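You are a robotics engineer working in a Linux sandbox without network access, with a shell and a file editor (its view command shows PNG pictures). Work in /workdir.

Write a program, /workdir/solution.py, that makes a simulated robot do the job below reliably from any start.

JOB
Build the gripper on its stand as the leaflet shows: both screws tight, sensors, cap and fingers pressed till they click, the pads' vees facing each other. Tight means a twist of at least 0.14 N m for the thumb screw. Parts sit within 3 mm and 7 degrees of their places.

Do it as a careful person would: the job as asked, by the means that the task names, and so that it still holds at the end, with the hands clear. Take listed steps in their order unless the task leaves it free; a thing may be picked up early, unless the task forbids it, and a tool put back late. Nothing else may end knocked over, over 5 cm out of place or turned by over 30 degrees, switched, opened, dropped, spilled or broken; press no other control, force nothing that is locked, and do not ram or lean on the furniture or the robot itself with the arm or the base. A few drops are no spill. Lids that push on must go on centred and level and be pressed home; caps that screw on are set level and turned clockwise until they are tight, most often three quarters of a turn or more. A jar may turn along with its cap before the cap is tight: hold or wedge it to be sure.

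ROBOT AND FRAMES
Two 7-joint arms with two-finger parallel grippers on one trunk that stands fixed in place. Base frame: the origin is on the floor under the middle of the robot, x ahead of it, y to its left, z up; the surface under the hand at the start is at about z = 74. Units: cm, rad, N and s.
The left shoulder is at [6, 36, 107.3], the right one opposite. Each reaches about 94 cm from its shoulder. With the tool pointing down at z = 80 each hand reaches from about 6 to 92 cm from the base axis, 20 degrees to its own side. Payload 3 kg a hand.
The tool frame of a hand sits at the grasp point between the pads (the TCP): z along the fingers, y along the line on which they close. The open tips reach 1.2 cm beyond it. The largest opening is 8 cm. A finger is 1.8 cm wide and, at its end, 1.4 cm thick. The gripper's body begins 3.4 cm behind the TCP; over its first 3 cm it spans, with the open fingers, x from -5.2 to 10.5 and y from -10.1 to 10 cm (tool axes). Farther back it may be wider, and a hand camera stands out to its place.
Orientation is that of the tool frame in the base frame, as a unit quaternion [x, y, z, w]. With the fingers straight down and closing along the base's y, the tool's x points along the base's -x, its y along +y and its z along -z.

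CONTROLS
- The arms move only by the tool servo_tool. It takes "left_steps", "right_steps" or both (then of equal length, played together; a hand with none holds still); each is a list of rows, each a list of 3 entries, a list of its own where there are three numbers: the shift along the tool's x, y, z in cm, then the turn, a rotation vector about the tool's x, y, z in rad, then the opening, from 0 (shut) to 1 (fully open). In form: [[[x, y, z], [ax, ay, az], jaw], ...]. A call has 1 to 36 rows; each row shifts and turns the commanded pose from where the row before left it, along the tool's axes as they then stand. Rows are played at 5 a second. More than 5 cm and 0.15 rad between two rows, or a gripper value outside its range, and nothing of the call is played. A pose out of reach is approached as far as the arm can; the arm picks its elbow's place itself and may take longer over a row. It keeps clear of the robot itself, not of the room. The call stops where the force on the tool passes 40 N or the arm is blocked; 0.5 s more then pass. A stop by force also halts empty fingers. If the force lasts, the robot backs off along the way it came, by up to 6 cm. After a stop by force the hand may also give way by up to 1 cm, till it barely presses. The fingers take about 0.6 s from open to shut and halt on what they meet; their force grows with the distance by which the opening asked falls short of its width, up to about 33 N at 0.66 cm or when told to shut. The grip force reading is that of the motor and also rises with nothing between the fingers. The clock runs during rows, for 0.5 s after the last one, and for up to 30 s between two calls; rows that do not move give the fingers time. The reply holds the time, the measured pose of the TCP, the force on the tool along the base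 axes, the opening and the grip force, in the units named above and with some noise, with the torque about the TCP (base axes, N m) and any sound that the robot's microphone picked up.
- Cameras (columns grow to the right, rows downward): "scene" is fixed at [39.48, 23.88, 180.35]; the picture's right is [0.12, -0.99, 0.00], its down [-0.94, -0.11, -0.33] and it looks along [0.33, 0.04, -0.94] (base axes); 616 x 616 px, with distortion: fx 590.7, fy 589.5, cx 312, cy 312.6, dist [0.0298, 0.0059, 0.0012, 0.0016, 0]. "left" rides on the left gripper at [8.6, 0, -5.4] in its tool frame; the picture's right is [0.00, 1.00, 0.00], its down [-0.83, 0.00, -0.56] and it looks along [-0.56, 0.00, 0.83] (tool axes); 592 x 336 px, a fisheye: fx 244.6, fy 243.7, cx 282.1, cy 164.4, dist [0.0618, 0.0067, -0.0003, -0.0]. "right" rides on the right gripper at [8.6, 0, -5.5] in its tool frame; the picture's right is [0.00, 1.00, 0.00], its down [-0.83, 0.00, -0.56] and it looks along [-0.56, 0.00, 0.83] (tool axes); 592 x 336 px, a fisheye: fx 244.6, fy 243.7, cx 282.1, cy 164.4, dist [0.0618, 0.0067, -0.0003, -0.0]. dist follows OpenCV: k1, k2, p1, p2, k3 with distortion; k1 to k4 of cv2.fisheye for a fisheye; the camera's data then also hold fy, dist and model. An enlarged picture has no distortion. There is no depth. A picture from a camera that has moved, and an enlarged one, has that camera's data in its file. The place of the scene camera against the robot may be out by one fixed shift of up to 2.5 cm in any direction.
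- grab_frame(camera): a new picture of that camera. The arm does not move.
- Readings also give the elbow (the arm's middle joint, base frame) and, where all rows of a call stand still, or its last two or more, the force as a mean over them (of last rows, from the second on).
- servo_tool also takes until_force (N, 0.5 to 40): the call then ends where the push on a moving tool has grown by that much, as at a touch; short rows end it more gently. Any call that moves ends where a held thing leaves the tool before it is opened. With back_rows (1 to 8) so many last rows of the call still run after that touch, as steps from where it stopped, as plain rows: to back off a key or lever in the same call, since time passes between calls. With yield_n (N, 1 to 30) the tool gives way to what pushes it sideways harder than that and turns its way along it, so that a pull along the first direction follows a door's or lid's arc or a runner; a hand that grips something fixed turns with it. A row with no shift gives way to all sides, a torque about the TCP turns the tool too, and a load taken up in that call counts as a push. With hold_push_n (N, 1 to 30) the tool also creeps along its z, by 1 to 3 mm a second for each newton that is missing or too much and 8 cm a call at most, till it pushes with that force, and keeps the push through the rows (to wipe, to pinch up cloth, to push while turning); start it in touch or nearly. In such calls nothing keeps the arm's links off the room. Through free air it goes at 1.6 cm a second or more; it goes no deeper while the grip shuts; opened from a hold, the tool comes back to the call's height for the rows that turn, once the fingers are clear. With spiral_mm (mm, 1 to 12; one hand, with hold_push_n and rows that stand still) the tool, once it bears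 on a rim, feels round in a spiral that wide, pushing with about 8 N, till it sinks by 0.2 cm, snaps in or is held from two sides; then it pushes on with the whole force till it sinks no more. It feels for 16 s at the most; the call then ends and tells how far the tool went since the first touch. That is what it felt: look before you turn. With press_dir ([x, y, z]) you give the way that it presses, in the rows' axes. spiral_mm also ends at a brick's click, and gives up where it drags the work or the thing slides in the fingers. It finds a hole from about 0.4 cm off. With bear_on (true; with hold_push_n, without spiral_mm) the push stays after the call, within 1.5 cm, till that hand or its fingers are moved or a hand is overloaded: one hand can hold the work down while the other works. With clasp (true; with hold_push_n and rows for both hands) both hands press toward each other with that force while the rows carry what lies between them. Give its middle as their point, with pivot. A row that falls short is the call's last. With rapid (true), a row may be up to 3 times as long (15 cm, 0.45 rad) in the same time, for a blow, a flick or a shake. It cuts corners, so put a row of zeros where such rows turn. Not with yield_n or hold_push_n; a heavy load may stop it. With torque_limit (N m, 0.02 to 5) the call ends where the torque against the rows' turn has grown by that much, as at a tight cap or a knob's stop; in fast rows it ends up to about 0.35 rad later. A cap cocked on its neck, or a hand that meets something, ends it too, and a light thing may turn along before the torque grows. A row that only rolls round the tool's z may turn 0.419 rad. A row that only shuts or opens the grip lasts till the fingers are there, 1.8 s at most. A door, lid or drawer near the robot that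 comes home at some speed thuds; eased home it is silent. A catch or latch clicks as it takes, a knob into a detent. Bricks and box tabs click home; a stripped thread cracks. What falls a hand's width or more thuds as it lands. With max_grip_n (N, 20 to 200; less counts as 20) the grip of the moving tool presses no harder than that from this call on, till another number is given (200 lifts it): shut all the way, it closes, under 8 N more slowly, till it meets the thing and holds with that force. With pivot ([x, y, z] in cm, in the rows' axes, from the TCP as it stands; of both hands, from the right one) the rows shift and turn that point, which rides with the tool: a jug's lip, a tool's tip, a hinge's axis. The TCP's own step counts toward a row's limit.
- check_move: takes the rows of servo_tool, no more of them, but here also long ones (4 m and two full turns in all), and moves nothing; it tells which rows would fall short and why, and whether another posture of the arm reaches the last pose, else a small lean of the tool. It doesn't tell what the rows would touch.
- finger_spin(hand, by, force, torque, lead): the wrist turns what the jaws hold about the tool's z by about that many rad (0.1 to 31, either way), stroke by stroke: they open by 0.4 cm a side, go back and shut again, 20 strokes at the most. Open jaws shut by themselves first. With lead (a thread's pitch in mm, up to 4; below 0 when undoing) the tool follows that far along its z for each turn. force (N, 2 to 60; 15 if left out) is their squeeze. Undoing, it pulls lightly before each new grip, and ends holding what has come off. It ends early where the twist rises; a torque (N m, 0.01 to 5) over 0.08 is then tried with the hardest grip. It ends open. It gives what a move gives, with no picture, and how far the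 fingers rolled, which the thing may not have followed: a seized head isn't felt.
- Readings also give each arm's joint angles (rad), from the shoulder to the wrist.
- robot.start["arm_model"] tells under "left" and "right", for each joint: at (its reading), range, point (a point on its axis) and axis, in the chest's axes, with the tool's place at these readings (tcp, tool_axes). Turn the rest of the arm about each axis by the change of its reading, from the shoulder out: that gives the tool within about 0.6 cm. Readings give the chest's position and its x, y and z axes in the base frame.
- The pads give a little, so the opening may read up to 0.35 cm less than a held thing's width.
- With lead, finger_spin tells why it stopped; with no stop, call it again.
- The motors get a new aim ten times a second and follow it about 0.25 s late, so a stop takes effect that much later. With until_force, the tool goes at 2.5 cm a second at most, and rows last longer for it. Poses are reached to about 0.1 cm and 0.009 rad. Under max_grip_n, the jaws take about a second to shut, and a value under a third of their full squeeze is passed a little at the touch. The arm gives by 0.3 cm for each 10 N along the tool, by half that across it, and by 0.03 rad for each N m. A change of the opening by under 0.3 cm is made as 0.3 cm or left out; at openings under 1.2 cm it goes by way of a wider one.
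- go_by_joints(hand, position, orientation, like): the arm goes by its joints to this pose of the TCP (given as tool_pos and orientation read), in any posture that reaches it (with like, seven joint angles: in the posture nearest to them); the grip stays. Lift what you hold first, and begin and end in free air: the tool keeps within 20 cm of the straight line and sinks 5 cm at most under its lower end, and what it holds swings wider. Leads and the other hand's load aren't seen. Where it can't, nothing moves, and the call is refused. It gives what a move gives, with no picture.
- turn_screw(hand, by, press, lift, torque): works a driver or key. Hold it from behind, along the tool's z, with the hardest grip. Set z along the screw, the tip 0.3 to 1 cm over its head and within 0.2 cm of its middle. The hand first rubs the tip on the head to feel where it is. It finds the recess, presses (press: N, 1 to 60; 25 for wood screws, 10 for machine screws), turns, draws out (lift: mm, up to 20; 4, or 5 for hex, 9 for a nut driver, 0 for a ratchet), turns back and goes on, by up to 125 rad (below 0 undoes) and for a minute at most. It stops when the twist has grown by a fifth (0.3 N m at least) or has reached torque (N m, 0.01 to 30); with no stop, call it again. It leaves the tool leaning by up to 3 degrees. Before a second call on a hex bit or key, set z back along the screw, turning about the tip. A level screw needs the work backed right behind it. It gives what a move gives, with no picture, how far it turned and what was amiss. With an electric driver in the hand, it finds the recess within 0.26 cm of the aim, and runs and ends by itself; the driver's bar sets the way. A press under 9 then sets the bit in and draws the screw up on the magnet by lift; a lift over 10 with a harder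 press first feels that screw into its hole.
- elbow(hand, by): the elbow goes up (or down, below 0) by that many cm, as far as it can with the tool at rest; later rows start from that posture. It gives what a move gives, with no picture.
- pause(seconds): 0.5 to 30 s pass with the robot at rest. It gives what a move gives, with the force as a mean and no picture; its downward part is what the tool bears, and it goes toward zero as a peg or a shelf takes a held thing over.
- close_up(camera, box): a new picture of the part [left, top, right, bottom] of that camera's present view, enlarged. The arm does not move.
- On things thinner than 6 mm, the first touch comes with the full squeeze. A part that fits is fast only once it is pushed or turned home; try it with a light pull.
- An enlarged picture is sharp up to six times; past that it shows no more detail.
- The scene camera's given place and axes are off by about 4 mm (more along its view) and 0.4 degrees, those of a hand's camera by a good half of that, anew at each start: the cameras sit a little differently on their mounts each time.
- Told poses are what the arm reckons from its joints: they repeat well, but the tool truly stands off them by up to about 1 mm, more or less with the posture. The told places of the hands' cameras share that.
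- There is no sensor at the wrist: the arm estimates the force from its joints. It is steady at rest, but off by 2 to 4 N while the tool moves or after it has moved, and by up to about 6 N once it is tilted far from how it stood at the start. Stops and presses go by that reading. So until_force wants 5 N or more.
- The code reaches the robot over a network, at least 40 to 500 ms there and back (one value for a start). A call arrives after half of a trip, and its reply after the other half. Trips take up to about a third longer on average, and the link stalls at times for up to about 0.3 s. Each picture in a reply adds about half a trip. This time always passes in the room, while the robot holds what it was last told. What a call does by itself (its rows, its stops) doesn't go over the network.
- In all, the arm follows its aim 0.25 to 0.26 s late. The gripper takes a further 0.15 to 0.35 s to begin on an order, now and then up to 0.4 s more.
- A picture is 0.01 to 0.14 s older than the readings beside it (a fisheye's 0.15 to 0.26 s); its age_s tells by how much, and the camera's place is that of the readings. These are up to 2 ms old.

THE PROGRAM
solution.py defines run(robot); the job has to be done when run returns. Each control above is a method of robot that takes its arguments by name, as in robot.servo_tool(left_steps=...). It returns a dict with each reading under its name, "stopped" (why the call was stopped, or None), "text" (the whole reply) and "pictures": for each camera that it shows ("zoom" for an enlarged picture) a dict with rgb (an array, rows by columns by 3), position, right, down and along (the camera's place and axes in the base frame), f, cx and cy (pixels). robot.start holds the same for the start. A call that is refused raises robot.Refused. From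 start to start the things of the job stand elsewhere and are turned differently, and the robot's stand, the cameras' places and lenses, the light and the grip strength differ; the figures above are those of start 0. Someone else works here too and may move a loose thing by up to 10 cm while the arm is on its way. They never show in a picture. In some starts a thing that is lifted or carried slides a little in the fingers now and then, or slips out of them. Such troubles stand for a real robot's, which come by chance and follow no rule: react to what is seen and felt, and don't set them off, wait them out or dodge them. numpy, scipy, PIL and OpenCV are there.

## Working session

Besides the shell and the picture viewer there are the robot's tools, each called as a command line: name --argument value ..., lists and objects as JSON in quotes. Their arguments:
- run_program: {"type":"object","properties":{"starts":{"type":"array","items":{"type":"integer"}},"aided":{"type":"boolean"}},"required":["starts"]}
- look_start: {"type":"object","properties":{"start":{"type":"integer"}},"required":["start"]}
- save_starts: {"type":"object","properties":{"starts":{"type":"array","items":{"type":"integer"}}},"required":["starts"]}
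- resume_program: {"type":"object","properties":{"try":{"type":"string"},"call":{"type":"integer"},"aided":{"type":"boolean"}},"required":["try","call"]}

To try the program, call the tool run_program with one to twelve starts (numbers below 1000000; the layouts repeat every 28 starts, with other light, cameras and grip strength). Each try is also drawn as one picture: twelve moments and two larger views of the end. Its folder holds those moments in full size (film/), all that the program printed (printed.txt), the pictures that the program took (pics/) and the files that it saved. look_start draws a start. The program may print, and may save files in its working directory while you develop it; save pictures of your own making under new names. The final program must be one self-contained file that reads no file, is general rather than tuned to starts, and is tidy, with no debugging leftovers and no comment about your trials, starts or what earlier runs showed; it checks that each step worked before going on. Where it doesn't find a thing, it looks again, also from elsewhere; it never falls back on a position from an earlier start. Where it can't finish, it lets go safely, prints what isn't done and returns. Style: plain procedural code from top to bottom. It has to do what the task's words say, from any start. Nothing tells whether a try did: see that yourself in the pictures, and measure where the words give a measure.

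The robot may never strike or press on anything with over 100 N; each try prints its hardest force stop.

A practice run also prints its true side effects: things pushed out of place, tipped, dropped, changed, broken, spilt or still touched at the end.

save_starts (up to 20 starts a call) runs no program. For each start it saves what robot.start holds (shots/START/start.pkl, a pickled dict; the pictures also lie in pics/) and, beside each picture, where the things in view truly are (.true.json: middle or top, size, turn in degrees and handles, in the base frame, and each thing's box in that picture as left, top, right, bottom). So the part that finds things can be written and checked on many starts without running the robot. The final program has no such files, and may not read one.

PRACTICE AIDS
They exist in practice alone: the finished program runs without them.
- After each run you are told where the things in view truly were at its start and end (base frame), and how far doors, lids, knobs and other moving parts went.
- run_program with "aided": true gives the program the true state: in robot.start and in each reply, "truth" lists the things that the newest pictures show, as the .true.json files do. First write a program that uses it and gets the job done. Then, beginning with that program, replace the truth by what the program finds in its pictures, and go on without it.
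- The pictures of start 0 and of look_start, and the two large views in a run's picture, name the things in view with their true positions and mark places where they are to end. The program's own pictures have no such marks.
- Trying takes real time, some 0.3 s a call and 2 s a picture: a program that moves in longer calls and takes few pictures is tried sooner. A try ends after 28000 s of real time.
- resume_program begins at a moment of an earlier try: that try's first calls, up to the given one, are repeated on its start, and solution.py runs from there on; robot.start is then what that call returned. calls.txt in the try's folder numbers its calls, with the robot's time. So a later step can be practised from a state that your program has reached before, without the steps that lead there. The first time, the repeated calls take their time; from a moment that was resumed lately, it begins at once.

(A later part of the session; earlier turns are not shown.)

```bash
cd /workdir; cat src/60_plan.py
```

```text
# ------------------------------------------------------------------ planning a grasp

# Where a part is held to be mounted: x and z of the point, closing line, width there, how far the tips pass the point.
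HOLDS = {"housing": [(0, 3.9, "y", 5.6, 0.9)], "piston": [(0, 3.1, "y", 1.0, 0.5)], "bush": [(0, 0.7, "y", 2.36, 0.35)],
         "wedge": [(0, 1.0, "y", 2.4, 0.35)], "jaw": [(0, 2.8, line, 1.0, 0.6) for line in "yx"],
         "cover": [(x, 0.3, "y", 5.6, 0.2) for x in (0, -2, 2, -4, 4)], "screw": [(0, 3.35, "y", 1.82, 0.6)],
         "cap": [(0, 1.1, "y", 1.6, 0.45)], "sensor": [(0, 3.1, "y", 1.28, 0.55)], "finger": [(0, 3.8, "y", 1.67, 0.7)],
         "pad": [(0.2, 1.0, "y", 2.2, 0.7), (0.22, 1.0, "x", 2.04, 0.7)]}
# Further holds, good for moving it about on the table.
SPARE_HOLDS = {"housing": [(0, 2.4, "z", 4.8, -1.2), (0, 2.4, "y", 5.6, -0.6)]
               + [(x, 3.9, "y", 5.6, 0.9) for x in (-4, -2.5, 2.5, 4)],
               "piston": [(0, 1.79, "z", 3.58, 0.4)], "bush": [(0, 0.5, "z", 1.0, 0.4)],
               "jaw": [(0, 0.8, "y", 2.46, 0.5)], "screw": [(0, 1.95, "z", 3.9, 0.5), (0, 2.0, "y", 1.32, 0.5)],
               "cap": [(0, 0.8, "z", 1.6, 0.4)], "sensor": [(0, 1.9, "z", 3.8, 0.5), (0, 1.0, "y", 0.8, 0.5)],
               "finger": [(0, 2.95, "z", 5.9, 0.6), (0, 0.9, "y", 1.98, 0.6)], "pad": [(0.1, 0.89, "z", 1.78, 0.5)]}
CLOSING = {"x": turn(Z, 90) @ DOWN, "y": DOWN, "z": turn(X, 90) @ DOWN}
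# How far above its seat a part first meets anything, and how far above it the hand lets go.
ENTRY = {"housing": 0.9, "piston": 3.8, "bush": 2.4, "wedge": 1.4, "jaw": 1.4, "cover": 1.9, "screw": 1.2, "cap": 0.4,
         "sensor": 2.0, "finger": 1.25, "pad": 1.3}
LET_GO = {"bush": 0.75, "wedge": 0.85, "screw": 0.6, "sensor": 0.4, "finger": 0.2}
# By how many degrees a part may lean when it is set down; the cap, set on its plug, has only a small foot.
TIPPING = {"screw": 50, "sensor": 45, "wedge": 40, "jaw": 40, "bush": 40, ("cap", 0): 10}
PITCHES = (0, -7, 7, -14, 14, -20, 21, 27, 33, 39, 45)
HOVER = 4.5
FAR_OFF = 100  # the cost of a move after which a part still needs two more


def pitch_of(pose):
    return np.degrees(np.arctan2(pose[2, 0], -pose[2, 2]))


def fit_depth(hold, pose, floor):
    """Set the hold as deep as wanted, or as the surface under the part allows. Tells whether that is deep enough,
    and whether the part then keeps clear of the hand's body."""
    pinch, wanted = hold["pinch"] @ turn(X, hold["roll"]), hold["wanted"]
    span = hold["width"] / 2 + 1.8
    tips = apply(pose @ pinch, grid([-0.8, 0.8], [-span, span], [0]))[:, 2].min()
    hold["depth"] = min(wanted, (tips - floor - 0.08) / -(pose @ pinch)[2, 2])
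    hold["grasp"] = pinch @ shift(z=hold["depth"] - TIP)
    skin = apply(inv(hold["grasp"]), SHAPES[hold["name"][0]]["skin"])
    between = skin[(np.abs(skin[:, 0]) < 0.9) & (np.abs(skin[:, 2] - TIP + 0.9) < 0.9), 1]
    hold["width"] = max([hold["width"], *2 * np.abs(between)])
    hold["cost"] += 2 * (wanted - hold["depth"]) + 1.5 * world["bad holds"].count(hold["name"][:4])
    behind = skin[skin[:, 2] < -3]
    fouls = len(behind) and any(inside(solid["planes"], behind).any() for solid in hand_shape(1.0)["solids"][6:])
    return hold["depth"] > (0.1 if wanted > 0.5 else min(-0.15, wanted - 0.3)) and not fouls


def possible_holds(kind, pose, places, rolls=(0,)):
    """Holds from above on a part at this pose: (pose spun to suit the hold, hold)."""
    floor = lowest(kind, pose) + 0.4 * (kind == "cap" and pose[2, 3] > TABLE + 2)
    for place in places:
        aside, height, line, width, wanted = place
        for spin in spins(kind)[:1 if line == "z" else None]:
            for flip in (0, 180) if line == "z" or REPEATS[kind] == 1 else (0,):
                spun, base = pose @ spin, shift(aside, 0, height) @ CLOSING[line] @ turn(Z, flip)
                if abs((spun @ base)[2, 1]) > (0.13 if REPEATS[kind] > 4 and line != "z" else 0.26):
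                    continue
                plumb = -pitch_of(spun @ base)
                for pitch, roll in grid(PITCHES, rolls):
                    angle = round(wrap(pitch + plumb * (abs(plumb) > 15)))
                    hold = {"pinch": base @ turn(Y, angle), "roll": roll, "width": width, "least": width - 0.4,
                            "wanted": wanted, "angle": angle, "name": (kind, aside, height, line, flip, angle),
                            "cost": abs(pitch) / 30 + abs(roll) / 5 + abs(aside) / 5 + 0.7 * (place not in HOLDS[kind])}
                    if fit_depth(hold, spun, floor):
                        yield spun, hold


def rough_holds(kind, pose, reach):
    """Pinches from any side on what lies within reach of the part's top; it may turn as the fingers shut on it.
    They are best near a line that the part is held along."""
    places, skin = HOLDS[kind] + SPARE_HOLDS.get(kind, []), apply(pose, SHAPES[kind]["skin"])
    lines = np.array([(spin @ CLOSING[place[2]])[:3, 1] for place in places for spin in spins(kind)])
    skin = skin[skin[:, 2] > skin[:, 2].max() - reach]
    for yaw, pitch, aside in grid(range(0, 360, 12), PITCHES, (0, -0.5, 0.5)):
        pinch = inv(pose) @ tool_pose((skin.min(0) + skin.max(0)) / 2, yaw, pitch) @ shift(x=aside)
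        span = apply(inv(pose @ pinch), skin)[:, 1]
        askew = np.arccos(min(np.abs(lines @ pinch[:3, 1]).max(), 1))
        hold = {"pinch": pinch @ shift(y=(span.min() + span.max()) / 2), "roll": 0, "width": np.ptp(span), "least": 0.5,
                "wanted": min(0.6, reach / 2), "name": (kind, reach, aside, np.argmax(np.abs(pinch[:3, 1]))),
                "cost": 2 + 1 / reach + abs(pitch) / 30 + abs(aside) + 2 * askew + np.ptp(span) / 5}
        if hold["width"] < 7 and fit_depth(hold, pose, lowest(kind, pose)):
            yield pose, hold


def trouble(hand, poses, width, points, least=0.05):
    """How awkward it is to pass through the poses (inf: not possible)."""
    ease = min(posture(hand, pose)[2] for pose in poses)
    if ease < 0 or apply(poses[0], hand_shape(round(width, 1))["corners"][48:])[:, 2].min() < TABLE:
        return np.inf
    gap = 3
    for pose in poses:
        gap = min(gap, clearance(hand, pose, width, points, floor=TABLE - 1))
        if gap < least:
            return np.inf
    return 0.5 * max(1 - ease, 0) + 1.5 * max(0.7 - gap, 0)


def near(points, pose, radius=34):
    return points[np.linalg.norm(points - pose[:3, 3], axis=1) < radius]


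def approach(hand, tool, width, points):
    """Cost of taking or leaving a part on the table with the tool there, and the opening to do it with."""
    poses = [tool, tool @ shift(z=-1.5), tool @ shift(z=-HOVER), raised(tool, 3)]
    for room, extra in ((1.5, 0), (0.7, 0.6)):
        cost = trouble(hand, poses, width + room, points)
        if cost < np.inf:
            break
    return cost + extra, width + room


def best_placing(hand, kind, hold, seat, points):
    """Cost of putting a held part in its seat, and the seat spun to suit."""
    options, steepest = [(np.inf, None)], 85 if kind in ("screw", "sensor", "finger") else 47
    for spun in [seat @ spin for spin in spins(kind)] if -25 < hold["angle"] < steepest else []:
        tool = raised(spun, LET_GO.get(kind, 0)) @ hold["grasp"]
        poses = [tool, raised(tool, 1), raised(tool, ENTRY[kind] + 2)]
        options.append((abs(hold["angle"]) / 15 + trouble(hand, poses, hold["width"] + 0.8, points), spun))
    return min(options, key=lambda option: option[0])


def plan_mounting(kind, pose, seat, points, placings):
    """The best way for one hand to take a part and put it in its seat, or None; placings keeps what is worked out."""
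    best, at_part, at_seat = None, near(points, pose), near(points, seat)
    for spun, hold in sorted(possible_holds(kind, pose, HOLDS[kind]), key=lambda pair: pair[1]["cost"]):
        for hand in HANDS:
            cost = hold["cost"] + 0.2 * (hand != world["busy"])
            if posture(hand, spun @ hold["grasp"])[2] < 0:
                continue
            key = (hand, hold["name"], round(hold["depth"], 1))
            if key not in placings:
                placings[key] = best_placing(hand, kind, hold, seat, at_seat)
            cost += placings[key][0]
            if cost < (best["cost"] - 0.05 if best else np.inf):
                more, opening = approach(hand, spun @ hold["grasp"], hold["width"], at_part)
                if cost + more < (best["cost"] if best else np.inf):
                    best = {"cost": cost + more, "hand": hand, "hold": hold, "pose": spun, "opening": opening,
                            "goal": placings[key][1]}
    return best


def picks_with(holds, points):
    """The holds that a hand can get to, the best first."""
    picks = []
    for spun, hold in holds:
        for hand in HANDS:
            cost, opening = approach(hand, spun @ hold["grasp"], hold["width"], points)
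            picks.append({"cost": cost + hold["cost"], "hand": hand, "hold": hold, "pose": spun, "opening": opening})
    return sorted([pick for pick in picks if pick["cost"] < np.inf], key=lambda pick: pick["cost"])


def possible_picks(kind, pose, points):
    """Ways to take a part from where it lies, the best first; a sideways lean or a rough pinch only if it must be."""
    points, places, picks = near(points, pose), HOLDS[kind] + SPARE_HOLDS.get(kind, []), []
    square = [possible_holds(kind, pose, places, rolls) for rolls in ((0,), (-6, 6), (-12, 12))]
    for holds in square + [rough_holds(kind, pose, reach) for reach in (20, 1.2, 0.8, 0.5)]:
        picks = sorted(picks + picks_with(holds, points), key=lambda pick: pick["cost"])
        if picks and picks[0]["cost"] < 5:
            break
    return picks


def leaving_poses(kind, hold, way, height):
    """How a held part can be set down to lie this way, on something so high above the table: (cost, its pose over
    the origin, its pose in the tool frame). It may be left leaning a little, to tip over by itself."""
    grasp, options = hold["pinch"] @ shift(z=hold["depth"] - TIP), []
    for tool in [lying(kind, way) @ spin @ grasp for spin in spins(kind)]:
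        if abs(tool[2, 1]) >= 0.2:
            continue
        for excess in np.sign(pitch_of(tool)) * np.arange(0, TIPPING.get((kind, way[1]), TIPPING.get(kind, 25)) + 1, 5):
            pose = tool @ turn(Y, -excess) @ inv(grasp)
            pose = raised(pose, -lowest(kind, pose))
            corners = apply(pose @ grasp, hand_shape(1.0)["corners"])[:, 2]
            if corners[48:].min() + height > 0.2 and lean(pose @ grasp) < 68:
                tips = apply(pose @ grasp, grid([-0.9, 0.9], [0], [TIP]))[:, 2].min()
                options.append((abs(excess) / 8 + lean(tool) / 30, raised(pose, max(0.08 - tips, 0)), grasp))
                break
    return sorted(options, key=lambda option: option[0])[:1]


def crowding(thing, points, spots):
    """How badly each spot (x, y) suits a thing, being near others, near the edge or far out; and the room it leaves."""
    room = cKDTree(points[:, :2]).query(spots)[0] - thing["shape"]["radius"]
    tall = points[points[:, 2] > TABLE + 4, :2]
    cost = 0.8 * np.maximum(4.5 - room, 0) + 0.2 * np.maximum(14 - cKDTree(tall).query(spots)[0], 0)
    cost += 0.25 * np.maximum(world["front"] + 15 - spots[:, 0], 0) + 0.4 * np.maximum(spots[:, 0] - 80, 0)
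    return cost + sum(3 * (np.linalg.norm(spots - bad, axis=1) < 8) for bad in world["bad spots"]), room


def free_spots(thing, points, anchor):
    """Places on the table with room for a thing, the roomy ones near the anchor first."""
    spots = grid(np.arange(world["front"] + 5, 80, 2.5), np.arange(-35, 50, 2.5))
    spots = spots[spots[:, 1] > things_of("stand")[0]["pose"][1, 3] - 50]
    cost, room = crowding(thing, points, spots)
    cost += np.linalg.norm(spots - anchor[:2], axis=1) / 15
    return [(cost[k], np.r_[spots[k], TABLE]) for k in np.argsort(cost) if room[k] > 1]


def plan_setting_down(thing, picks, way, points, anchor, suits=lambda pose: 0):
    """The best of the picks with a place to set the part down; suits(pose) is the cost of going on from there."""
    kind, best, tried = thing["kind"], None, 0
    height, spots = 0, free_spots(thing, points, anchor)
    if (kind, way[1]) == ("cap", 0) and things_of("rack"):
        # Only on top of the rack can the hand lean far enough to stand the cap up.
        height = SHAPES["rack"]["size"][2]
        spots = [(0, apply(things_of("rack")[0]["pose"], [x, 0, height])) for x in (-2.5, 2.5, -7.5, 7.5)]
    options = [(pick["cost"] + cost, pick, pose, grasp) for pick in picks
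               for cost, pose, grasp in leaving_poses(kind, pick["hold"], way, height)]
    options = [sorted([o for o in options if o[1]["hand"] == hand], key=lambda o: o[0])[:4] for hand in HANDS]
    for spot_cost, spot in spots if any(options) else []:
        tried += bool(best)
        if tried > 2:
            break
        around = near(points, frame(spot))
        for place in [frame(spot) @ turn(Z, yaw) for yaw in range(0, 360, 30)]:
            later = None
            for cost, pick, pose, grasp in options[0] + options[1]:
                if best and cost + spot_cost >= best["cost"] or later == np.inf:
                    continue
                cost += spot_cost + approach(pick["hand"], place @ pose @ grasp, pick["hold"]["width"], around)[0]
                if cost < np.inf and later is None:
                    later = suits(place @ lying(kind, way))
                if cost + (later or 0) < (best["cost"] if best else np.inf):
                    best = dict(pick, cost=cost + later, goal=place @ pose, rest=place @ lying(kind, way))
    return best


def plan_moving(thing, points, seat=None):
    """How to get a part to where it can be mounted from, or else a step nearer to that; None if it can't be taken.
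    Without a seat, any free place will do."""
    kind, placings, picks = thing["kind"], {}, possible_picks(thing["kind"], thing["pose"], obstacles([thing]))
    usual = LIES.get(kind, [(X, 0)])[0]
    ways = sorted(LIES.get(kind, [usual]), key=lambda way: abs(abs(way[1]) - usual[1]))

    def mounting(pose):
        plan = plan_mounting(kind, pose, seat, points, placings)
        return plan["cost"] if plan else np.inf

    def righting(pose):
        holds = possible_holds(kind, pose, HOLDS[kind] + SPARE_HOLDS.get(kind, []))
        holds = [(spun, hold) for spun, hold in holds if leaving_poses(kind, hold, usual, 3)]
        plan = plan_setting_down(thing, picks_with(holds, near(points, pose)), usual, points, pose[:3, 3])
        return plan["cost"] if plan else FAR_OFF

    if seat is None:
        return next(filter(None, (plan_setting_down(thing, picks, way, points, middle_of(thing)) for way in ways)), None)
    between = (arms["left"]["shoulder"] + arms["right"]["shoulder"]) / 2 + 56 * X
    best = plan_setting_down(thing, picks, usual, points, middle_of(thing), mounting)
    for way in ways:
        if not best or best["cost"] > FAR_OFF:
            plan = plan_setting_down(thing, picks, way, points, between, righting)
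            best = plan if not best or plan and plan["cost"] < FAR_OFF else best
    return best


def pushing_poses(thing, way, length, points):
    """Hands, with the pose from which their closed fingertips can push a thing that far along a way; the best first."""
    skin, options = apply(thing["pose"], thing["shape"]["skin"]), []
    for yaw, pitch in grid(range(0, 360, 45), PITCHES[::2]):
        pose = tool_pose(middle_of(thing), heading(way) + yaw, pitch)
        pose = raised(pose, TABLE + 0.15 - apply(pose, grid([-0.8, 0.8], [0], [TIP]))[:, 2].min())
        for _ in range(40):
            if clearance("left", pose, 0, skin, floor=TABLE - 3) < 0.3:
                pose = frame(-0.3 * way) @ pose
        stroke = [frame(step * way) @ pose for step in np.linspace(0, length + 0.5, 2 + length // 3)]
        for hand in HANDS:
            cost = trouble(hand, stroke + [raised(stroke[0], 3), raised(stroke[-1], 3)], 0, points)
            if cost < np.inf:
                options.append((cost + abs(pitch) / 20 + (yaw % 90 > 0), hand, pose))
    return sorted(options, key=lambda option: option[0])


def plan_pushing(thing, points):
    """Hand, first pose and stroke of a push that gets a thing out of a tight or far place; None if there is none."""
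    skin, middle, tree = apply(thing["pose"], thing["shape"]["skin"]), middle_of(thing), cKDTree(points)
    gap, strokes = min(tree.query(skin)[0].min() - 0.1, 0.8), [(X, 0)]
    for way in [turn(Z, bearing)[:3, 0] for bearing in range(0, 360, 15)]:
        free = next((step for step in range(1, 16) if tree.query(skin + step * way)[0].min() < gap), 16)
        strokes += [(way, length) for length in (2, 5, 9, 14) if length < free]
    costs = crowding(thing, points, np.array([(middle + length * way)[:2] for way, length in strokes]))[0]
    for k in np.argsort(costs + [length / 12 for _, length in strokes]):
        way, length = strokes[k]
        options = costs[k] < costs[0] - 0.3 and pushing_poses(thing, way, length, near(points, frame(middle), 45))
        if options:
            _, hand, pose = options[0]
            return hand, pose, (length + 0.5) * way
```

```bash
cd /workdir; cat src/70_work.py
```

```text
# ------------------------------------------------------------------ taking a part and putting it in

IN_HAND = (0.03, 0.03, 0.08, 0.01, 0.02, 0.01)
BODY_PLAY = (0.2, 0.2, 0.02, 0.002, 0.002, 0.02)
PART_PLAY = (0.15, 0.15, 0.005, 0.002, 0.002, 0.02)
SEATED = (0.12, 0.12, 0.02, 0.02, 0.02, 0.03)
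SLIDING = ("jaw", "finger", "pad")
TWIST = 0.17  # N m


def channel():
    """The direction in which the jaws slide."""
    return world["built"]["stand"]["pose"][:3, 0]


def look_at(hand, thing):
    """Refit a loose thing from where the hand is; tells whether it is still (about) where it was."""
    kind, shape, others, middle = thing["kind"], thing["shape"], others_than(thing), middle_of(thing)
    view = picture_of(hand, middle, shape["radius"] + 2)
    finds = [settle(kind, [view], thing["pose"], others)]
    if finds[0][0] < 0.65:
        offsets, view["open"] = grid(np.arange(-2, 2, 0.1), np.arange(-2, 2, 0.1), [0]), uncovered(view, others)
        turned = [about(middle, turn(Z, yaw)) @ thing["pose"] for yaw in range(-24, 25, 6)]
        scores = np.array([slide_search(view, edge_flow(view, 4), shape, pose, offsets) for pose in turned])
        k, n = np.unravel_index(np.argmax(scores), scores.shape)
        guesses = [pose for _, pose in pose_guesses(kind, [view], np.r_[middle[:2], TABLE], LIES.get(kind, []))[:7]]
        for guess in [frame(offsets[n]) @ turned[k]] + guesses:
            score, pose = settle(kind, [view], guess, others)
            finds.append((score - 0.04, pose))
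    score, pose = best_find(view, shape, finds)
    dbg("look", kind, (finds[0][0], score), apply(pose, shape["middle"]) - middle, "TRUE", err(thing, pose))  #dbg
    show(view, [(shape, pose)])  #dbg
    if score < 0.85 * sure(kind):
        world["mirages"].append((kind, middle))
        forget(thing)
        raise Setback("the %s is not where it was" % kind)
    swing = np.degrees(np.linalg.norm(rotvec(inv(thing["pose"]) @ pose)))
    thing["pose"] = pose
    return np.linalg.norm(middle_of(thing) - middle) < 0.5 and swing < 7


def held_pose(hand):
    return arms[hand]["pose"] @ arms[hand]["in_hand"]


def tool_at(hand, pose):
    """Where the tool is when what it holds is at this pose."""
    return pose @ inv(arms[hand]["in_hand"])


def lag(hand):
    """The shift that makes up for how the hand stands off its aim."""
    return frame(arms[hand]["aim"][:3, 3] - arms[hand]["pose"][:3, 3])


def take(thing, plan):
    """Grasp a part as planned and lift it; False if it lies otherwise than the plan had it.
    The hold counts as a bad one until the part is off the table."""
    hand, hold = plan["hand"], plan["hold"]
    arm = arms[hand]
    take_turn(hand)
    thing["pose"] = plan["pose"]
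    travel(hand, thing["pose"] @ hold["grasp"] @ shift(z=-HOVER), plan["opening"])
    if not look_at(hand, thing):
        return False
    tool = thing["pose"] @ hold["grasp"]
    move(hand, [lag(hand) @ tool @ shift(z=-2.5)], rest=1)
    for _ in range(3):
        touched = move(hand, [lag(hand) @ tool], step=1, rest=1, until_force=8)["stopped"]
        short = np.linalg.norm(arm["pose"][:3, 3] - tool[:3, 3])
        dbg("at part", apply(inv(tool), arm["pose"][:3, 3]), bool(touched))  #dbg
        if touched or short < 0.15:
            break
    if short < 0.4:
        grip(hand, 0)
    dbg("width", arm["width"], hold["width"])  #dbg
    world["bad holds"].append(hold["name"][:4])
    if not hold["least"] < arm["width"] < hold["width"] + 0.2:
        raise Setback("the fingers did not get hold of the %s" % thing["kind"])
    pinch = inv(arm["pose"]) @ thing["pose"] @ hold["pinch"]
    squared = frame(pinch[:3, 3] * [1, 0, 1]) @ turn(Y, np.degrees(rotvec(pinch)[1]))
    arm.update(held=thing, in_hand=squared @ inv(hold["pinch"]), held_width=arm["width"])
    move(hand, [raised(arm["aim"], 2)], step=1)
    world["bad holds"].pop()
    return True


def fit_in_hand(hand, view, knocked):
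    """Refit the held part, which may have slid along the fingers, and swivelled if it has knocked on something."""
    arm = arms[hand]
    thing, tool, before = arm["held"], arm["pose"], held_pose(hand)
    shape, pinch, doubt = thing["shape"], apply(tool, 0.7 * Z), [0.4, 0, 0.1]
    slides = grid(np.arange(-0.6, 0.61, 0.1), [0], np.arange(-0.6, 1.21, 0.05))
    flow, guesses = edge_flow(view, 3) * uncovered(view, [], 1)[..., None], [before]
    for swivel in range(-48, 49, 4) if knocked else [0]:
        guess = about(pinch, turn(tool[:3, 1], swivel)) @ before
        scores = slide_search(view, flow, shape, guess, slides @ tool[:3, :3].T) - np.abs(slides) @ doubt
        guesses.append(frame(tool[:3, :3] @ slides[np.argmax(scores)]) @ guess)
    fits = [fit_pose([view], shape, guess, IN_HAND, (8, 6, 4, 3), others_than(thing), tool[:3, :3])
            for guess in guesses]
    supports, lengths = np.array([edge_support(view, shape, fit, view["hand"]) for fit in fits]).T
    merits = (supports - 0.3) * lengths / max(lengths[0], 1)
    for k, change in enumerate(fit @ inv(before) for fit in fits):
        slide = (apply(change, pinch) - pinch) @ tool[:3, :3]
        merits[k] -= np.abs(slide) @ doubt + 0.15 * np.linalg.norm(rotvec(change))
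    pose = fits[np.argmax(merits) if merits.max() > merits[0] + 0.08 else 0]
    dbg("in hand", apply(pose - before, shape["middle"]) @ tool[:3, :3], "ray 0", np.degrees(rotvec(inv(tool) @ pose @ inv(arm["in_hand"])))[1], (merits[0], merits.max()), "TRUE", err(thing, before, tool))  #dbg
    keep("hand", view, thing, before, tool=tool, knocked=knocked)  #dbg
    arm["in_hand"] = inv(tool) @ pose


def refit(view, thing, spread, hiding):
    """The pose of a thing in the picture (as it was, if too little of it shows), and how well that is borne out."""
    finds = [(0, thing["pose"], 0)]
    for slide in (0, -0.3, 0.3) if thing["kind"] in SLIDING else (0,):
        guess = frame(slide * channel()) @ thing["pose"]
        seen = fit_pose([view], thing["shape"], guess, spread, (12, 8, 5, 3, 3), hiding)
        support, length = edge_support(view, thing["shape"], seen, view["hand"] + hiding)
        dbg("refit", thing["kind"], seen[:3, 3] - thing["pose"][:3, 3], np.degrees(rotvec(inv(thing["pose"]) @ seen))[2], support, int(length))  #dbg
        if support > 0.35 and length > 15:
            finds.append((support - abs(slide) * (0.1 + 10 / length), seen, support))
    return max(finds, key=lambda find: find[0])[1:]


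def align(view, load=(), host=None):
    """Lay the gripper, as far as it is built, on the picture, and then the part of it that is worked on."""
    built = world["built"]
    body = built.get("cover") or built.get("housing") or built["stand"]
    change = refit(view, body, BODY_PLAY, others_than(body, *load) + placed(load))[0] @ inv(body["pose"])
    for thing in built.values():
        thing["pose"] = change @ thing["pose"]
    if host and host is not body:
        host["pose"] = refit(view, host, PART_PLAY, others_than(host, *load) + placed(load))[0]


def sighting_pose(hand, over, mouth, points):
    """A hand that holds a part from the side hides the mouth of the seat: where near there it does so least."""
    arm, options = arms[hand], []
    shape, ahead = arm["held"]["shape"], unit(over[:3, 2] * [1, 1, 0])
    marks = apply(mouth, grid([-0.6, 0, 0.6], [-0.6, 0, 0.6], [0]))
    for offset in grid((0, 2.2), (0, -1.6, 1.6), (0, 1)):
        pose = frame(offset @ [ahead, over[:3, 1], Z]) @ over
        eye = (pose @ CAMERA)[:3, 3]
        hiding = [(hand_shape(round(arm["width"], 1), False), pose), (shape, pose @ arm["in_hand"])]
        cost = np.any([hidden(*other, eye, marks) for other in hiding], 0).mean() + 0.05 * np.linalg.norm(offset)
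        cost += 2 * max(0.7 - clearance(hand, pose, arm["width"], points, (shape, arm["in_hand"])), 0)
        options.append((cost + 2 * (posture(hand, pose)[2] < 0), pose))
    dbg("sighting", min(options, key=lambda option: option[0])[0], apply(inv(over), min(options, key=lambda option: option[0])[1][:3, 3]))  #dbg
    return min(options, key=lambda option: option[0])[1]


def sight(hand, host, seat, knocked):
    """Hold the part over its seat, or beside it, and refit both it and its host."""
    arm = arms[hand]
    thing = arm["held"]
    kind, mouth = thing["kind"], raised(host["pose"] @ seat, ENTRY[thing["kind"]])
    over = tool_at(hand, raised(mouth, 1.2))
    points, sideways = near(obstacles([thing]), over), lean(over) > 45
    travel(hand, sighting_pose(hand, over, mouth, points) if sideways else over)
    view = picture_of(hand, held_pose(hand)[:3, 3] - Z, 7.5 if sideways else max(thing["shape"]["radius"] + 2, 5))
    fit_in_hand(hand, view, knocked)
    thing["pose"] = held_pose(hand)
    align(view, [thing], host)
    show(view, [(thing["shape"], held_pose(hand)), (host["shape"], host["pose"])], others_than(host, thing))  #dbg
    way = [tool_at(hand, raised(host["pose"] @ seat, rise)) for rise in (LET_GO.get(kind, 0) + 0.2, ENTRY[kind] + 1.2)]
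    if trouble(hand, way, arm["width"], points, -0.1) == np.inf:
        raise Setback("the %s sits too badly in the fingers" % kind)
    if sideways or knocked:
        move(hand, [raised(way[1], max(arm["aim"][2, 3] - way[1][2, 3], 0)), way[1]], rest=1)


def let_go(hand, pose, room):
    """Open the fingers; the part is then taken to be at this pose."""
    arm = arms[hand]
    arm["held"]["pose"], arm["held"] = pose, None
    grip(hand, arm["width"] + room, rest=2)


def set_down(hand, plan):
    """Put the held part on the table as planned."""
    arm = arms[hand]
    world["bad spots"].append(plan["goal"][:2, 3])
    travel(hand, tool_at(hand, raised(plan["goal"], 1.5)))
    world["bad spots"].pop()
    move(hand, [tool_at(hand, raised(plan["goal"], -0.05))], step=0.4, rest=1, until_force=6)
    arm["held"]["moved"] = True
    let_go(hand, plan["rest"], 1.4)
    move(hand, [arm["aim"] @ shift(z=-HOVER)], step=2)


def push(thing, hand, start, stroke):
    """Slide a thing along the table with the closed fingertips; it then has to be found anew."""
    take_turn(hand)
    travel(hand, raised(start, 3), 0)
    if not move(hand, [lag(hand) @ start], step=0.5, rest=1, until_force=8)["stopped"]:
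        move(hand, [frame(stroke) @ arms[hand]["aim"]], step=0.5, until_force=14)
    dbg("pushed", arms[hand]["pose"][:3, 3] - start[:3, 3], stroke, arms[hand]["force"])  #dbg
    back = frame(-0.5 * unit(stroke)) @ arms[hand]["aim"]
    move(hand, [back, raised(back, 3)], step=1)
    forget(thing)


def put_in(hand, host, seat):
    """Lower the held part into its seat (given in the frame of its host) and let go."""
    arm = arms[hand]
    thing = arm["held"]
    kind = thing["kind"]
    entry, drop = ENTRY[kind], LET_GO.get(kind, 0)
    deep = drop + (0.15 if kind in ("bush", "wedge", "cap") else 0.35)

    def aim(height):
        return tool_at(hand, raised(host["pose"] @ seat, height))

    def offset():
        return held_pose(hand)[:3, 3] - (host["pose"] @ seat)[:3, 3]

    for miss in (0, 0.15, -0.15):
        sight(hand, host, seat, miss != 0)
        aside = frame(miss * unit((arm["pose"][:3, 0] - arm["pose"][:3, 2]) * [1, 1, 0]))
        move(hand, [aside @ lag(hand) @ aim(entry + 0.4)], rest=1)
        dbg("entry", offset())  #dbg
        bottom = aside @ lag(hand) @ aim(drop - 0.2 * (lean(arm["aim"]) < 45))
        move(hand, [bottom], step=0.4, rest=1, until_force=7)
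        dbg("down", offset(), arm["force"], extra(LAST[0]))  #dbg
        down = (-arm["aim"][2, :3]).tolist()
        if kind == "finger" and offset()[2] > deep:
            move(hand, [arm["aim"]], rest=6, hold_push_n=8, press_dir=down)
            dbg("pushing", offset(), arm["force"])  #dbg
        home = offset()[2] < deep and kind != "cap"
        if not home and (kind != "bush" or offset()[2] < 1.5):
            force = 22 if kind == "cap" else 8
            reply = move(hand, [arm["aim"]], rest=3, hold_push_n=force, spiral_mm=4, press_dir=down)
            dbg("spiral", offset(), arm["force"], extra(reply))  #dbg
            sunk = offset()[2] < deep + 0.25 * (kind == "screw" and "sank" in (reply["stopped"] or ""))
            home = sunk and np.linalg.norm(offset()[:2]) < 0.65 or clicked()
        if home:
            break
        move(hand, [raised(arm["aim"], entry + 1.2 - offset()[2])], step=0.5, rest=1)
    else:
        raise Setback("the %s does not go in" % kind)
    let_go(hand, host["pose"] @ seat, 0.9)
    thing["loose"], world["built"][world["step"]] = False, thing
    move(hand, [raised(arm["aim"], entry + 2)], step=1.5)


def seated(view, thing, rises):
    """How well a picture shows a part in its seat, at which of the rises above its place, and how far aside."""
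    finds = []
    for rise in rises:
        standing = dict(thing, pose=raised(thing["pose"], rise))
        pose, support = refit(view, standing, SEATED, others_than(thing))
        aside = apply(pose - standing["pose"], thing["shape"]["middle"])
        support *= np.sqrt(colour_support(view, thing["shape"], pose, view["hand"] + others_than(thing)))
        doubt = 0 if thing["kind"] in SLIDING else 2 * np.linalg.norm(aside) ** 2
        finds.append((support - doubt, rise, aside * [1, 1, 0]))
    return max(finds, key=lambda find: find[0])


def confirm(hand, thing):
    """See from where the hand is, or else from above, that a part sits in its seat; gives its rise above its place."""
    for postures in (None, [(135, 15), (90, 15), (45, 15), (0, 15)], [(0, 15), (45, 15), (90, 15)]):
        if postures:
            look_down(hand, middle_of(thing), 24, postures)
        view = picture_of(hand, middle_of(thing), 6)
        align(view)
        support, rise, aside = seated(view, thing, RISES.get(thing["kind"], (0,)))
        dbg("confirm", thing["kind"], support, rise, aside, "TRUE", err(thing))  #dbg
        keep("seat", view, thing, thing["pose"])  #dbg
        show(view, [(thing["shape"], frame(aside + rise * Z) @ thing["pose"])], others_than(thing))  #dbg
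        if support > sure(thing["kind"]):
            thing["pose"] = frame(aside) @ thing["pose"]
            return rise
    forget(thing)
    raise Setback("the %s is not in its seat" % thing["kind"])


def clicked():
    return world["step"] in world["fast"]


def reach_over(point, width, things=()):
    """The hand and pose that best bring the TCP to a point, with the fingers (nearly) straight down."""
    points, options = near(obstacles(things), frame(point)), []
    for tilt in (0, 2, 4, 6, 9):
        for hand in HANDS:
            outward = unit((point - arms[hand]["shoulder"]) * [1, 1, 0])
            for yaw in range(0, 360, 15):
                pose = about(point, turn(np.cross(outward, Z), tilt)) @ tool_pose(point, yaw)
                cost = trouble(hand, [pose, raised(pose, 2)], width, points) + abs(posture(hand, pose)[1] + 45) / 200
                options.append((cost + 0.2 * (hand != world["busy"]) + tilt / 2, hand, pose))
        if min(option[0] for option in options) < np.inf:
            return min(options, key=lambda option: option[0])[1:]
    raise Setback("no hand can reach there")


def press(thing):
    """Push a part home with the closed fingertips, till it clicks."""
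    top = apply(thing["pose"], Z * thing["shape"]["size"][2])
    hand, pose = reach_over(top + TIP * Z, 0, [thing])
    take_turn(hand)
    travel(hand, raised(pose, 2.5), 0)
    confirm(hand, thing)
    pose = frame(apply(thing["pose"], Z * thing["shape"]["size"][2]) - top) @ pose
    travel(hand, raised(pose, 2.5), 0)
    for depth, force in ((1.2, 28), (2.2, 36)):
        move(hand, [lag(hand) @ raised(pose, -depth)], step=0.3, until_force=force)
        dbg("press", arms[hand]["pose"][:3, 3] - pose[:3, 3], arms[hand]["force"], extra(LAST[0]))  #dbg
        move(hand, [raised(pose, 2.5)], rest=1)
        if clicked():
            return
    forget(thing)
    raise Setback("the %s does not click" % thing["kind"])


def tighten(thing):
    """Turn a thumb screw in until it is down and the twist has risen."""
    hand, pose = reach_over(apply(thing["pose"], 4.8 * Z), 2.8, [thing])
    arm = arms[hand]
    take_turn(hand)
    travel(hand, raised(pose, 3), 3.2)
    rise = confirm(hand, thing)
    pose = frame(apply(thing["pose"], (4.1 + rise) * Z), pose[:3, :3])
    travel(hand, raised(pose, 3), 3.2)
    move(hand, [lag(hand) @ pose], step=0.5, until_force=7)
    for _ in range(6):
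        reply = call("finger_spin", hand=hand, by=20, force=40, torque=TWIST, lead=1.25)
        dbg("spin", arm["pose"][:3, 3] - pose[:3, 3], extra(reply))  #dbg
        tight = "torque" in (reply["stopped"] or "")
        if tight:
            break
    arm["aim"], arm["opening"] = arm["pose"], arm["width"]
    if tight:
        # The twist reads roughly, so a last stroke with the hardest grip makes sure of it.
        move(hand, [raised(arm["aim"], pose[2, 3] - rise - arm["aim"][2, 3]) @ turn(Z, -25)], 2.8)
        grip(hand, 0, rest=2)
        move(hand, [arm["aim"] @ turn(Z, a) for a in range(5, 26, 5)])
        grip(hand, 3.2, rest=2)
    move(hand, [raised(arm["aim"], 3)])
    if confirm(hand, thing) > 0.2 or not tight:
        forget(thing)
        raise Setback("the screw does not get tight")


def centre(finger):
    """A jaw has play in its channel: if it has slid, shut the hand on its finger at the place where that belongs."""
    def belongs():
        along = (finger["pose"] - world["built"]["cover"]["pose"])[:3, 3] @ channel()
        return frame((np.sign(along) * JAW_PLACE - along) * channel()) @ finger["pose"]

    picks = [(pick["hand"], pick["opening"], inv(belongs()) @ pick["pose"] @ pick["hold"]["grasp"])
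             for pick in possible_picks("finger", belongs(), obstacles([finger]))
             if abs((pick["pose"] @ pick["hold"]["grasp"])[:3, 1] @ channel()) > 0.95]
    for hand, opening, grasp in picks[:1] * 2:
        take_turn(hand)
        travel(hand, raised(belongs() @ grasp, 4), opening)
        confirm(hand, finger)
        dbg("centre", (finger["pose"] - belongs())[:3, 3], "TRUE", err(finger), err(world["built"]["cover"]))  #dbg
        if np.linalg.norm((finger["pose"] - belongs())[:3, 3]) < 0.1:
            return
        travel(hand, raised(belongs() @ grasp, 4), opening)
        if not move(hand, [lag(hand) @ belongs() @ grasp], step=1, rest=1, until_force=8)["stopped"]:
            grip(hand, 0, rest=2)
            dbg("centred", arms[hand]["force"], arms[hand]["width"])  #dbg
            grip(hand, opening, rest=2)
            finger["pose"] = belongs()
        move(hand, [raised(arms[hand]["aim"], 4)], step=1.5)
```

```bash
cd /workdir; cat src/80_main.py; cat ex_common.py chaos.py
```

```text
# ------------------------------------------------------------------ looking round


def look_down(hand, point, distance, postures):
    """A picture of the table round a point, in the first of the postures (yaw, pitch) that can be reached."""
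    take_turn(hand)
    for yaw, pitch in postures:
        pose = viewpoint(np.r_[point[:2], TABLE], distance, -SIDE[hand] * yaw, pitch)
        if posture(hand, pose)[2] > 0 and clearance(hand, pose, 8, obstacles()) > 2:
            travel(hand, pose, 8)
            return [picture(hand, (170, 0, 395, 225))]
    return []


def survey():
    """Pictures of the whole table from high above, each time from somewhat elsewhere."""
    rounds = [(70, 42, 135, 22), (74, 34, 60, 8), (66, 34, 160, 10), (76, 34, 10, 12)]
    x, distance, yaw, pitch = rounds[world["surveys"] % len(rounds)]
    world["surveys"] += 1
    views = []
    for hand in sorted(HANDS, key=lambda hand: hand != world["busy"]):
        for y in (12, 30, 48) if hand == "left" else (-6, -24, -42):
            views += look_down(hand, np.array([x, y]), distance, [(yaw, pitch), (135, 22), (90, 22)])
    return views


def review(views):
    """Refit the loose things that the pictures should show, and forget those that are gone."""
    for thing in [thing for thing in world["things"] if thing["loose"]]:
        middle = middle_of(thing)
        showing = [view for view in views_of(views, middle, 25) if not any(
            hidden(*other, view["pose"][:3, 3], middle[None])[0] for other in view["hand"] + others_than(thing))]
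        if showing:
            score, thing["pose"] = settle(thing["kind"], showing, thing["pose"], others_than(thing))
            if score < 0.8 * sure(thing["kind"]):
                dbg("gone", thing["kind"], score)  #dbg
                forget(thing)


def missing():
    return [kind for kind, count in COUNTS.items() if kind in HOLDS and len(things_of(kind)) < count]


def find_in_seat(views, share):
    """The part that is being mounted may have been overlooked in its seat, or have fallen into it."""
    kind, host, seat = STEPS.get(world["step"], (None,) * 3)
    if kind in missing() and world["step"] not in world["built"]:
        thing = add_thing(kind, world["built"][host]["pose"] @ seat, False)
        supports = [seated(view, thing, RISES.get(kind, (0,)))[0] for view in views_of(views, middle_of(thing))]
        dbg("in seat?", tuple(supports), "TRUE", err(thing))  #dbg
        if supports and np.mean(supports) > share * sure(kind):
            world["built"][world["step"]] = thing
        else:
            forget(thing)


def close_views(point):
    hand = min(HANDS, key=lambda hand: np.linalg.norm(arms[hand]["shoulder"] - point) - 10 * (hand == world["busy"]))
    return (look_down(hand, point, 32, [(135, 22), (90, 22), (45, 22), (0, 10)])
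            + look_down(hand, point, 28, [(45, 5), (0, 5), (90, 5)]))


def look_round(point):
    """After a surprise: look over the table round a point and, if a part is missing then, all over it."""
    spot = np.clip(point[:2], *world["area"])
    views = close_views(np.r_[spot, TABLE])
    review(views)
    find_missing(views, (spot - 16, spot + 16), 9)
    for view in views:  #dbg
        show(view, placed(world["things"]))  #dbg
        keep("round", view, None, point)  #dbg
    find_in_seat(views, 0.9)
    if missing():
        views = survey()
        review(views)
        find_missing(views, world["area"], 9)
    for ledge in things_of("stand") + things_of("rack") + things_of("rest"):
        middle = middle_of(ledge)
        views = close_views(middle) if missing() else []
        for view in views:  #dbg
            keep("perch", view, None, middle)  #dbg
        for kind in missing():
            discover(kind, views, (middle[:2] - 16, middle[:2] + 16), 1, 9, True)
        for view in views:  #dbg
            show(view, placed(world["things"]))  #dbg
        find_in_seat(views, 0.6)
    dbg("missing", missing())  #dbg


# ------------------------------------------------------------------ the job


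def put_away(hand):
    """Set down what the hand holds at a free place."""
    arm = arms[hand]
    thing = arm["held"]
    thing["pose"] = held_pose(hand)
    pick = {"cost": 0, "hand": hand, "hold": {"pinch": inv(arm["in_hand"]), "depth": TIP, "width": arm["width"]}}
    for way in LIES.get(thing["kind"], [(X, 0)]):
        plan = plan_setting_down(thing, [pick], way, obstacles([thing]), middle_of(thing))
        if plan:
            return set_down(hand, plan)
    raise Setback("no place for the %s" % thing["kind"])


def recover():
    """Get the hand free after a setback, and see how things lie now."""
    hand = world["busy"]
    arm = arms[hand]
    spot = arm["pose"][:3, 3]
    if not arm["held"]:
        grip(hand, arm["width"] + 1)
    move(hand, [raised(arm["aim"], np.clip(TABLE + 24 - spot[2], 0.5, 3))], step=0.5, until_force=12)
    if arm["held"]:
        take_turn(hand)
        put_away(hand)
    look_round(spot)


def persist(step, *arguments):
    """Repeat a step until it gives a result, recovering from what goes wrong."""
    upset, setbacks = False, []
    for _ in range(24):
        try:
            if upset:
                recover()
            upset = False
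            if step(*arguments):
                return
        except Setback as setback:
            print("Setback:", setback)
            dbg("!! SETBACK", str(setback), arms[world["busy"]]["pose"][:3, 3])  #dbg
            upset = True
            setbacks.append(str(setback))
            if setbacks.count(str(setback)) > 4:
                raise
    raise Setback("too many tries")


def cheapest(plans):
    return min(plans, key=lambda pair: pair[0]["cost"] if pair[0] else np.inf)


def move_aside(parts, extra, seat=None):
    """Move one of the parts to a better place, or else a thing that is in the way; False if nothing can be moved."""
    plan, thing = cheapest([(plan_moving(part, np.vstack([obstacles([part]), extra]), seat), part) for part in parts])
    for part in parts:
        neighbours = [other for other in world["things"] if other["loose"] and other is not part]
        for other in sorted(neighbours, key=lambda other: np.linalg.norm(middle_of(other) - middle_of(part)))[:4]:
            if not plan and possible_picks(part["kind"], part["pose"], obstacles([part, other])):
                plan, thing = plan_moving(other, np.vstack([obstacles([other]), extra])), other
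    if plan:
        dbg(">> moving the", thing["kind"], plan["hand"], plan["hold"]["name"], plan["rest"][:2, 3])  #dbg
        if take(thing, plan):
            set_down(plan["hand"], plan)
        return True
    for part in parts:
        plan = plan_pushing(part, np.vstack([obstacles([part]), extra]))
        if plan:
            dbg(">> pushing the", part["kind"], plan[0], plan[1][:3, 3], lean(plan[1]), plan[2])  #dbg
            push(part, *plan)
            look_round(middle_of(part) + plan[2])
            return True
    return False


def clear_stand():
    """Move a part that the growing gripper would shut in; tells whether there is no such part left to move."""
    outline = make_shape([box("grey", 11, 5.6, 3, 11), box("grey", 8, 2.2, 11, 15)])
    gripper = apply(things_of("stand")[0]["pose"], outline["skin"])
    loose = [thing for thing in world["things"] if thing["loose"]]
    points = np.vstack([gripper, obstacles(loose)])
    for thing in loose:
        close = np.linalg.norm(middle_of(thing) - gripper.mean(0)) < 20
        if close and thing["kind"] != "housing" and not thing["moved"]:
            picks = [pick for pick in possible_picks(thing["kind"], thing["pose"], points) if pick["cost"] < 3.5]
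            if not picks and move_aside([thing], gripper):
                return False
    return True


def fit_part(step):
    """Put the part of a step in its seat if one lies ready, or else move one so that it does."""
    kind, host, seat = STEPS[step]
    host, parts = world["built"][host], [thing for thing in things_of(kind) if thing["loose"]]
    if not parts:
        raise Setback("no %s is to be seen" % kind)
    goal = host["pose"] @ seat
    plan, thing = cheapest([(plan_mounting(kind, part["pose"], goal, obstacles([part]), {}), part) for part in parts])
    if not plan:
        if not move_aside(parts, np.zeros((0, 3)), goal):
            raise Setback("the %s cannot be taken" % kind)
        return
    dbg(">>", kind, plan["hand"], plan["hold"]["name"])  #dbg
    if take(thing, plan):
        put_in(plan["hand"], host, inv(host["pose"]) @ plan["goal"])
        thing["pose"] = host["pose"] @ seat


def mount(step):
    """Get on with a step of the leaflet; tells whether it is done."""
    if step not in world["built"]:
        return fit_part(step)
    thing = world["built"][step]
    if thing["kind"] == "finger":
        centre(thing)
    if thing["kind"] == "screw":
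        tighten(thing)
    elif thing["kind"] in RISES and not clicked():
        press(thing)
    else:
        confirm(world["busy"], thing)
    dump(step.replace(" ", "_"))  #dbg
    return True


def begin(robot):
    """Take the first readings and find everything on the table."""
    world["robot"] = robot
    keep_readings(robot.start)
    chest = frame(robot.start["chest position"], np.array(robot.start["chest axes"]).T)
    for hand, arm in arms.items():
        arm.update(aim=arm["pose"], opening=arm["width"], mount=np.eye(4), lens=robot.start["pictures"][hand],
                   shoulder=apply(chest, robot.start["arm_model"][hand]["point"][0]))
    wide_views = []
    for hand, arm in arms.items():
        take_turn(hand)
        travel(hand, tool_pose([58, SIDE[hand] * 18, TABLE + 38], 0, -8), 8)
        calibrate(hand)
        wide_views.append(picture(hand, (114, 0, 450, 336)))
    views = survey()
    for hand, arm in arms.items():
        own = [view for view in views if view["camera"] == hand]
        arm["table"] = np.median([table_colour(view) for view in own], 0)
        for view in own:
            view["table"] = arm["table"]
    front = world["front"] = find_front_edge(views)
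    while not discover("stand", views, ((front + 1, -55), (94, 66)), 1):
        if world["surveys"] > 3:
            raise Setback("the stand is not to be seen")
        views = survey()
    world["built"]["stand"] = things_of("stand")[0]
    stand = world["built"]["stand"]["pose"]
    add_thing("leaflet", find_leaflet(wide_views, stand), False)
    world["area"] = np.array([front + 0.5, stand[1, 3] - 58]), stand[:2, 3] + [21, 58]
    find_missing(views, world["area"])
    dbg("missing", missing())  #dbg
    if missing():
        find_missing(survey(), world["area"], 9)
    dump("survey")  #dbg


def leave():
    """Put down what is held and get the hands clear."""
    for hand in sorted(HANDS, key=lambda hand: hand != world["busy"]):
        try:
            if arms[hand]["held"]:
                put_away(hand)
            park(hand)
        except Setback as setback:
            print("Setback:", setback)


def run(robot):
    to_do = list(STEPS)
    try:
        begin(robot)
        persist(clear_stand)
        while to_do:
            world["step"] = to_do[0]
            persist(mount, to_do[0])
            to_do.pop(0)
        print("The gripper is built.")
    except Setback as setback:
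        print("Not finished (%s). Still to be mounted: %s." % (setback, ", ".join(to_do)))
    leave()


import pickle,time,os,re
np.set_printoptions(precision=2,suppress=True,linewidth=200)
STD=('t:','left_tool','left_ori','left_ft','left_wr','left_gr','left_joint ','left_elb','right_tool','right_ori','right_ft','right_wr','right_gr','right_joint ','right_elb','chest','left joints','right joints','stops so far','truth')
def extra(r): return [l.replace('the force on the tool changed by as much as was asked','FORCE').split('; the commanded')[0] for l in r['text'].split('\n') if not l.startswith(STD) and 'mean force' not in l]
def fmt(a):
    if isinstance(a,(float,np.floating)): return '%.2f'%a
    if isinstance(a,tuple): return '('+' '.join(map(fmt,a))+')'
    return str(a)
def dbg(*a): open('log.txt','a').write('%d:%d '%(NCALL[0],NSHOW[0]+1)+re.sub(r' +',' ',re.sub(r'(?<!\d)0\.(?=\d)','.',' '.join(map(fmt,a)))).replace('stopped in row','row').replace('it sank and bears again, or is held from two sides','SANK').replace('tool went since the first touch','went').replace('the twist at the wrist rose to the torque asked for','TIGHT')+'\n')
TRUTH={'now':[]}
def err(thing,pose=None,tool=None):
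    """true middle minus assumed (in tool axes if given), and true tilt"""
    pose=thing['pose'] if pose is None else pose; m=apply(pose,thing['shape']['middle'])
    C=[t for t in TRUTH['now'] if t['name'].split()[-1].replace('plate','cover')==thing['kind']]
    if not C: return None
    t=min(C,key=lambda t:np.linalg.norm(t['centre']-m)); d=t['centre']-m
    return (d if tool is None else d@tool[:3,:3]),t.get('tilt')
def keep(tag,view,thing,pose,**more):
    v={k:view[k] for k in('pose','f','centre','camera','table')}; v['jpg']=cv2.imencode('.jpg',view['rgb'].astype(np.uint8),[1,95])[1]
    a=arms[view['camera']]
    pickle.dump(dict(more,view=v,tool_pose=view['hand'][0][1],width=a['width'],kind=thing and thing['kind'],pose=pose,truth=TRUTH['now'],step=world['step'],things=[(t['kind'],t['pose'],t['loose']) for t in world['things'] if t is not thing]),open('k_%s_%03d_%d.pkl'%(tag,NCALL[0],NSHOW[0]),'wb'))
NSHOW=[0]
def show(view,items,others=()):
    im=np.ascontiguousarray(view['rgb'].clip(0,255).astype(np.uint8))
    for shape,pose in items:
        idx,o=visible_edges(shape,pose,view['pose'][:3,3],[i for i in items if i[1] is not pose]+list(others)+view['hand'])
        for p,oo in zip(project(view,apply(pose,shape['edges'][idx,:3])),o):
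            if abs(p).max()<5000: cv2.circle(im,(int(p[0]*16),int(p[1]*16)),14,(0,255,255) if oo else (255,0,255),-1,cv2.LINE_AA,4)
    NSHOW[0]+=1; cv2.imwrite('v%03d.jpg'%NSHOW[0],im[...,::-1])
def dump(tag):
    T=world['things']; B={id(t):s for s,t in world['built'].items()}
    pickle.dump({'things':[(t['kind'],t['pose'],t['loose'],B.get(id(t))) for t in T],'area':world.get('area'),'fast':world['fast'],'busy':world['busy'],'arms':{h:{k:a[k] for k in('aim','opening','mount','table','lens') if k in a} for h,a in arms.items()}},open('state_%03d_%s.pkl'%(NCALL[0],tag),'wb'))
def load(path):
    S=pickle.load(open(path,'rb'))
    for k,p,l,b in S['things']:
        t=add_thing(k,p,l)
        if b: world['built'][b]=t
    for k in('area','fast','busy'): world[k]=S[k]
    world['front']=S['area'][0][0]-.5
    for h in arms: arms[h].update(S['arms'][h])
NCALL=[0]; LAST=[None]; _call=call
def call(name,**a):
    NCALL[0]+=1
    r=LAST[0]=_call(name,**a)
    if name=='close_up': TRUTH['now']=r.get('truth') or []
    odd=[l for l in r['text'].split('\n') if l.startswith('heard')]
    if odd or (r['stopped'] and 'until_force' not in a and 'hold_push_n' not in a and name=='servo_tool'): dbg('**',name,odd,(r['stopped'] or '')[:150])
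    return r
def resume(robot,path):
    world['robot']=robot; keep_readings(robot.start)
    for h,a in arms.items(): a['shoulder']=np.array([6,36*SIDE[h],107.3])
    load(path); NCALL[0]=int(os.path.basename(path)[6:9])


_travel=travel; DROPPED=set(); RNG=[None]
def travel(hand,goal,opening=None):
    import inspect
    arm=arms[hand]
    if RNG[0] is None: RNG[0]=np.random.default_rng(int(abs(world['robot'].start['left_tool_pos'][0]*1000+world['robot'].start['pictures']['scene']['position'][0]*100))+SEED)
    r=RNG[0]
    if arm['held'] and inspect.stack()[1].function=='sight' and world['step'] not in DROPPED:
        DROPPED.add(world['step'])
        if r.random()<CHANCE:
            P=find_path(hand,goal,arm['width']); d=np.array([np.linalg.norm((p-goal)[:2,3]) for p in P])
            want=r.uniform(*NEAR); k=int(np.argmax(d<want)); a=P[max(k-1,0)]; b=P[k]
            f=np.clip((d[max(k-1,0)]-want)/max(d[max(k-1,0)]-d[k],1e-3),0,1)
            stop=frame(a[:3,3]+f*(b-a)[:3,3],(b if f>.5 else a)[:3,:3])
            move(hand,P[:max(k-1,0)]+[stop],None,2.0,rest=1)
            thing,arm['held']=arm['held'],None; forget(thing)
            grip(hand,arm['width']+1.5,rest=3)
            dbg('!! DROP',thing['kind'],want)
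            raise Setback('dropped '+world['step'])
    return _travel(hand,goal,opening)
```

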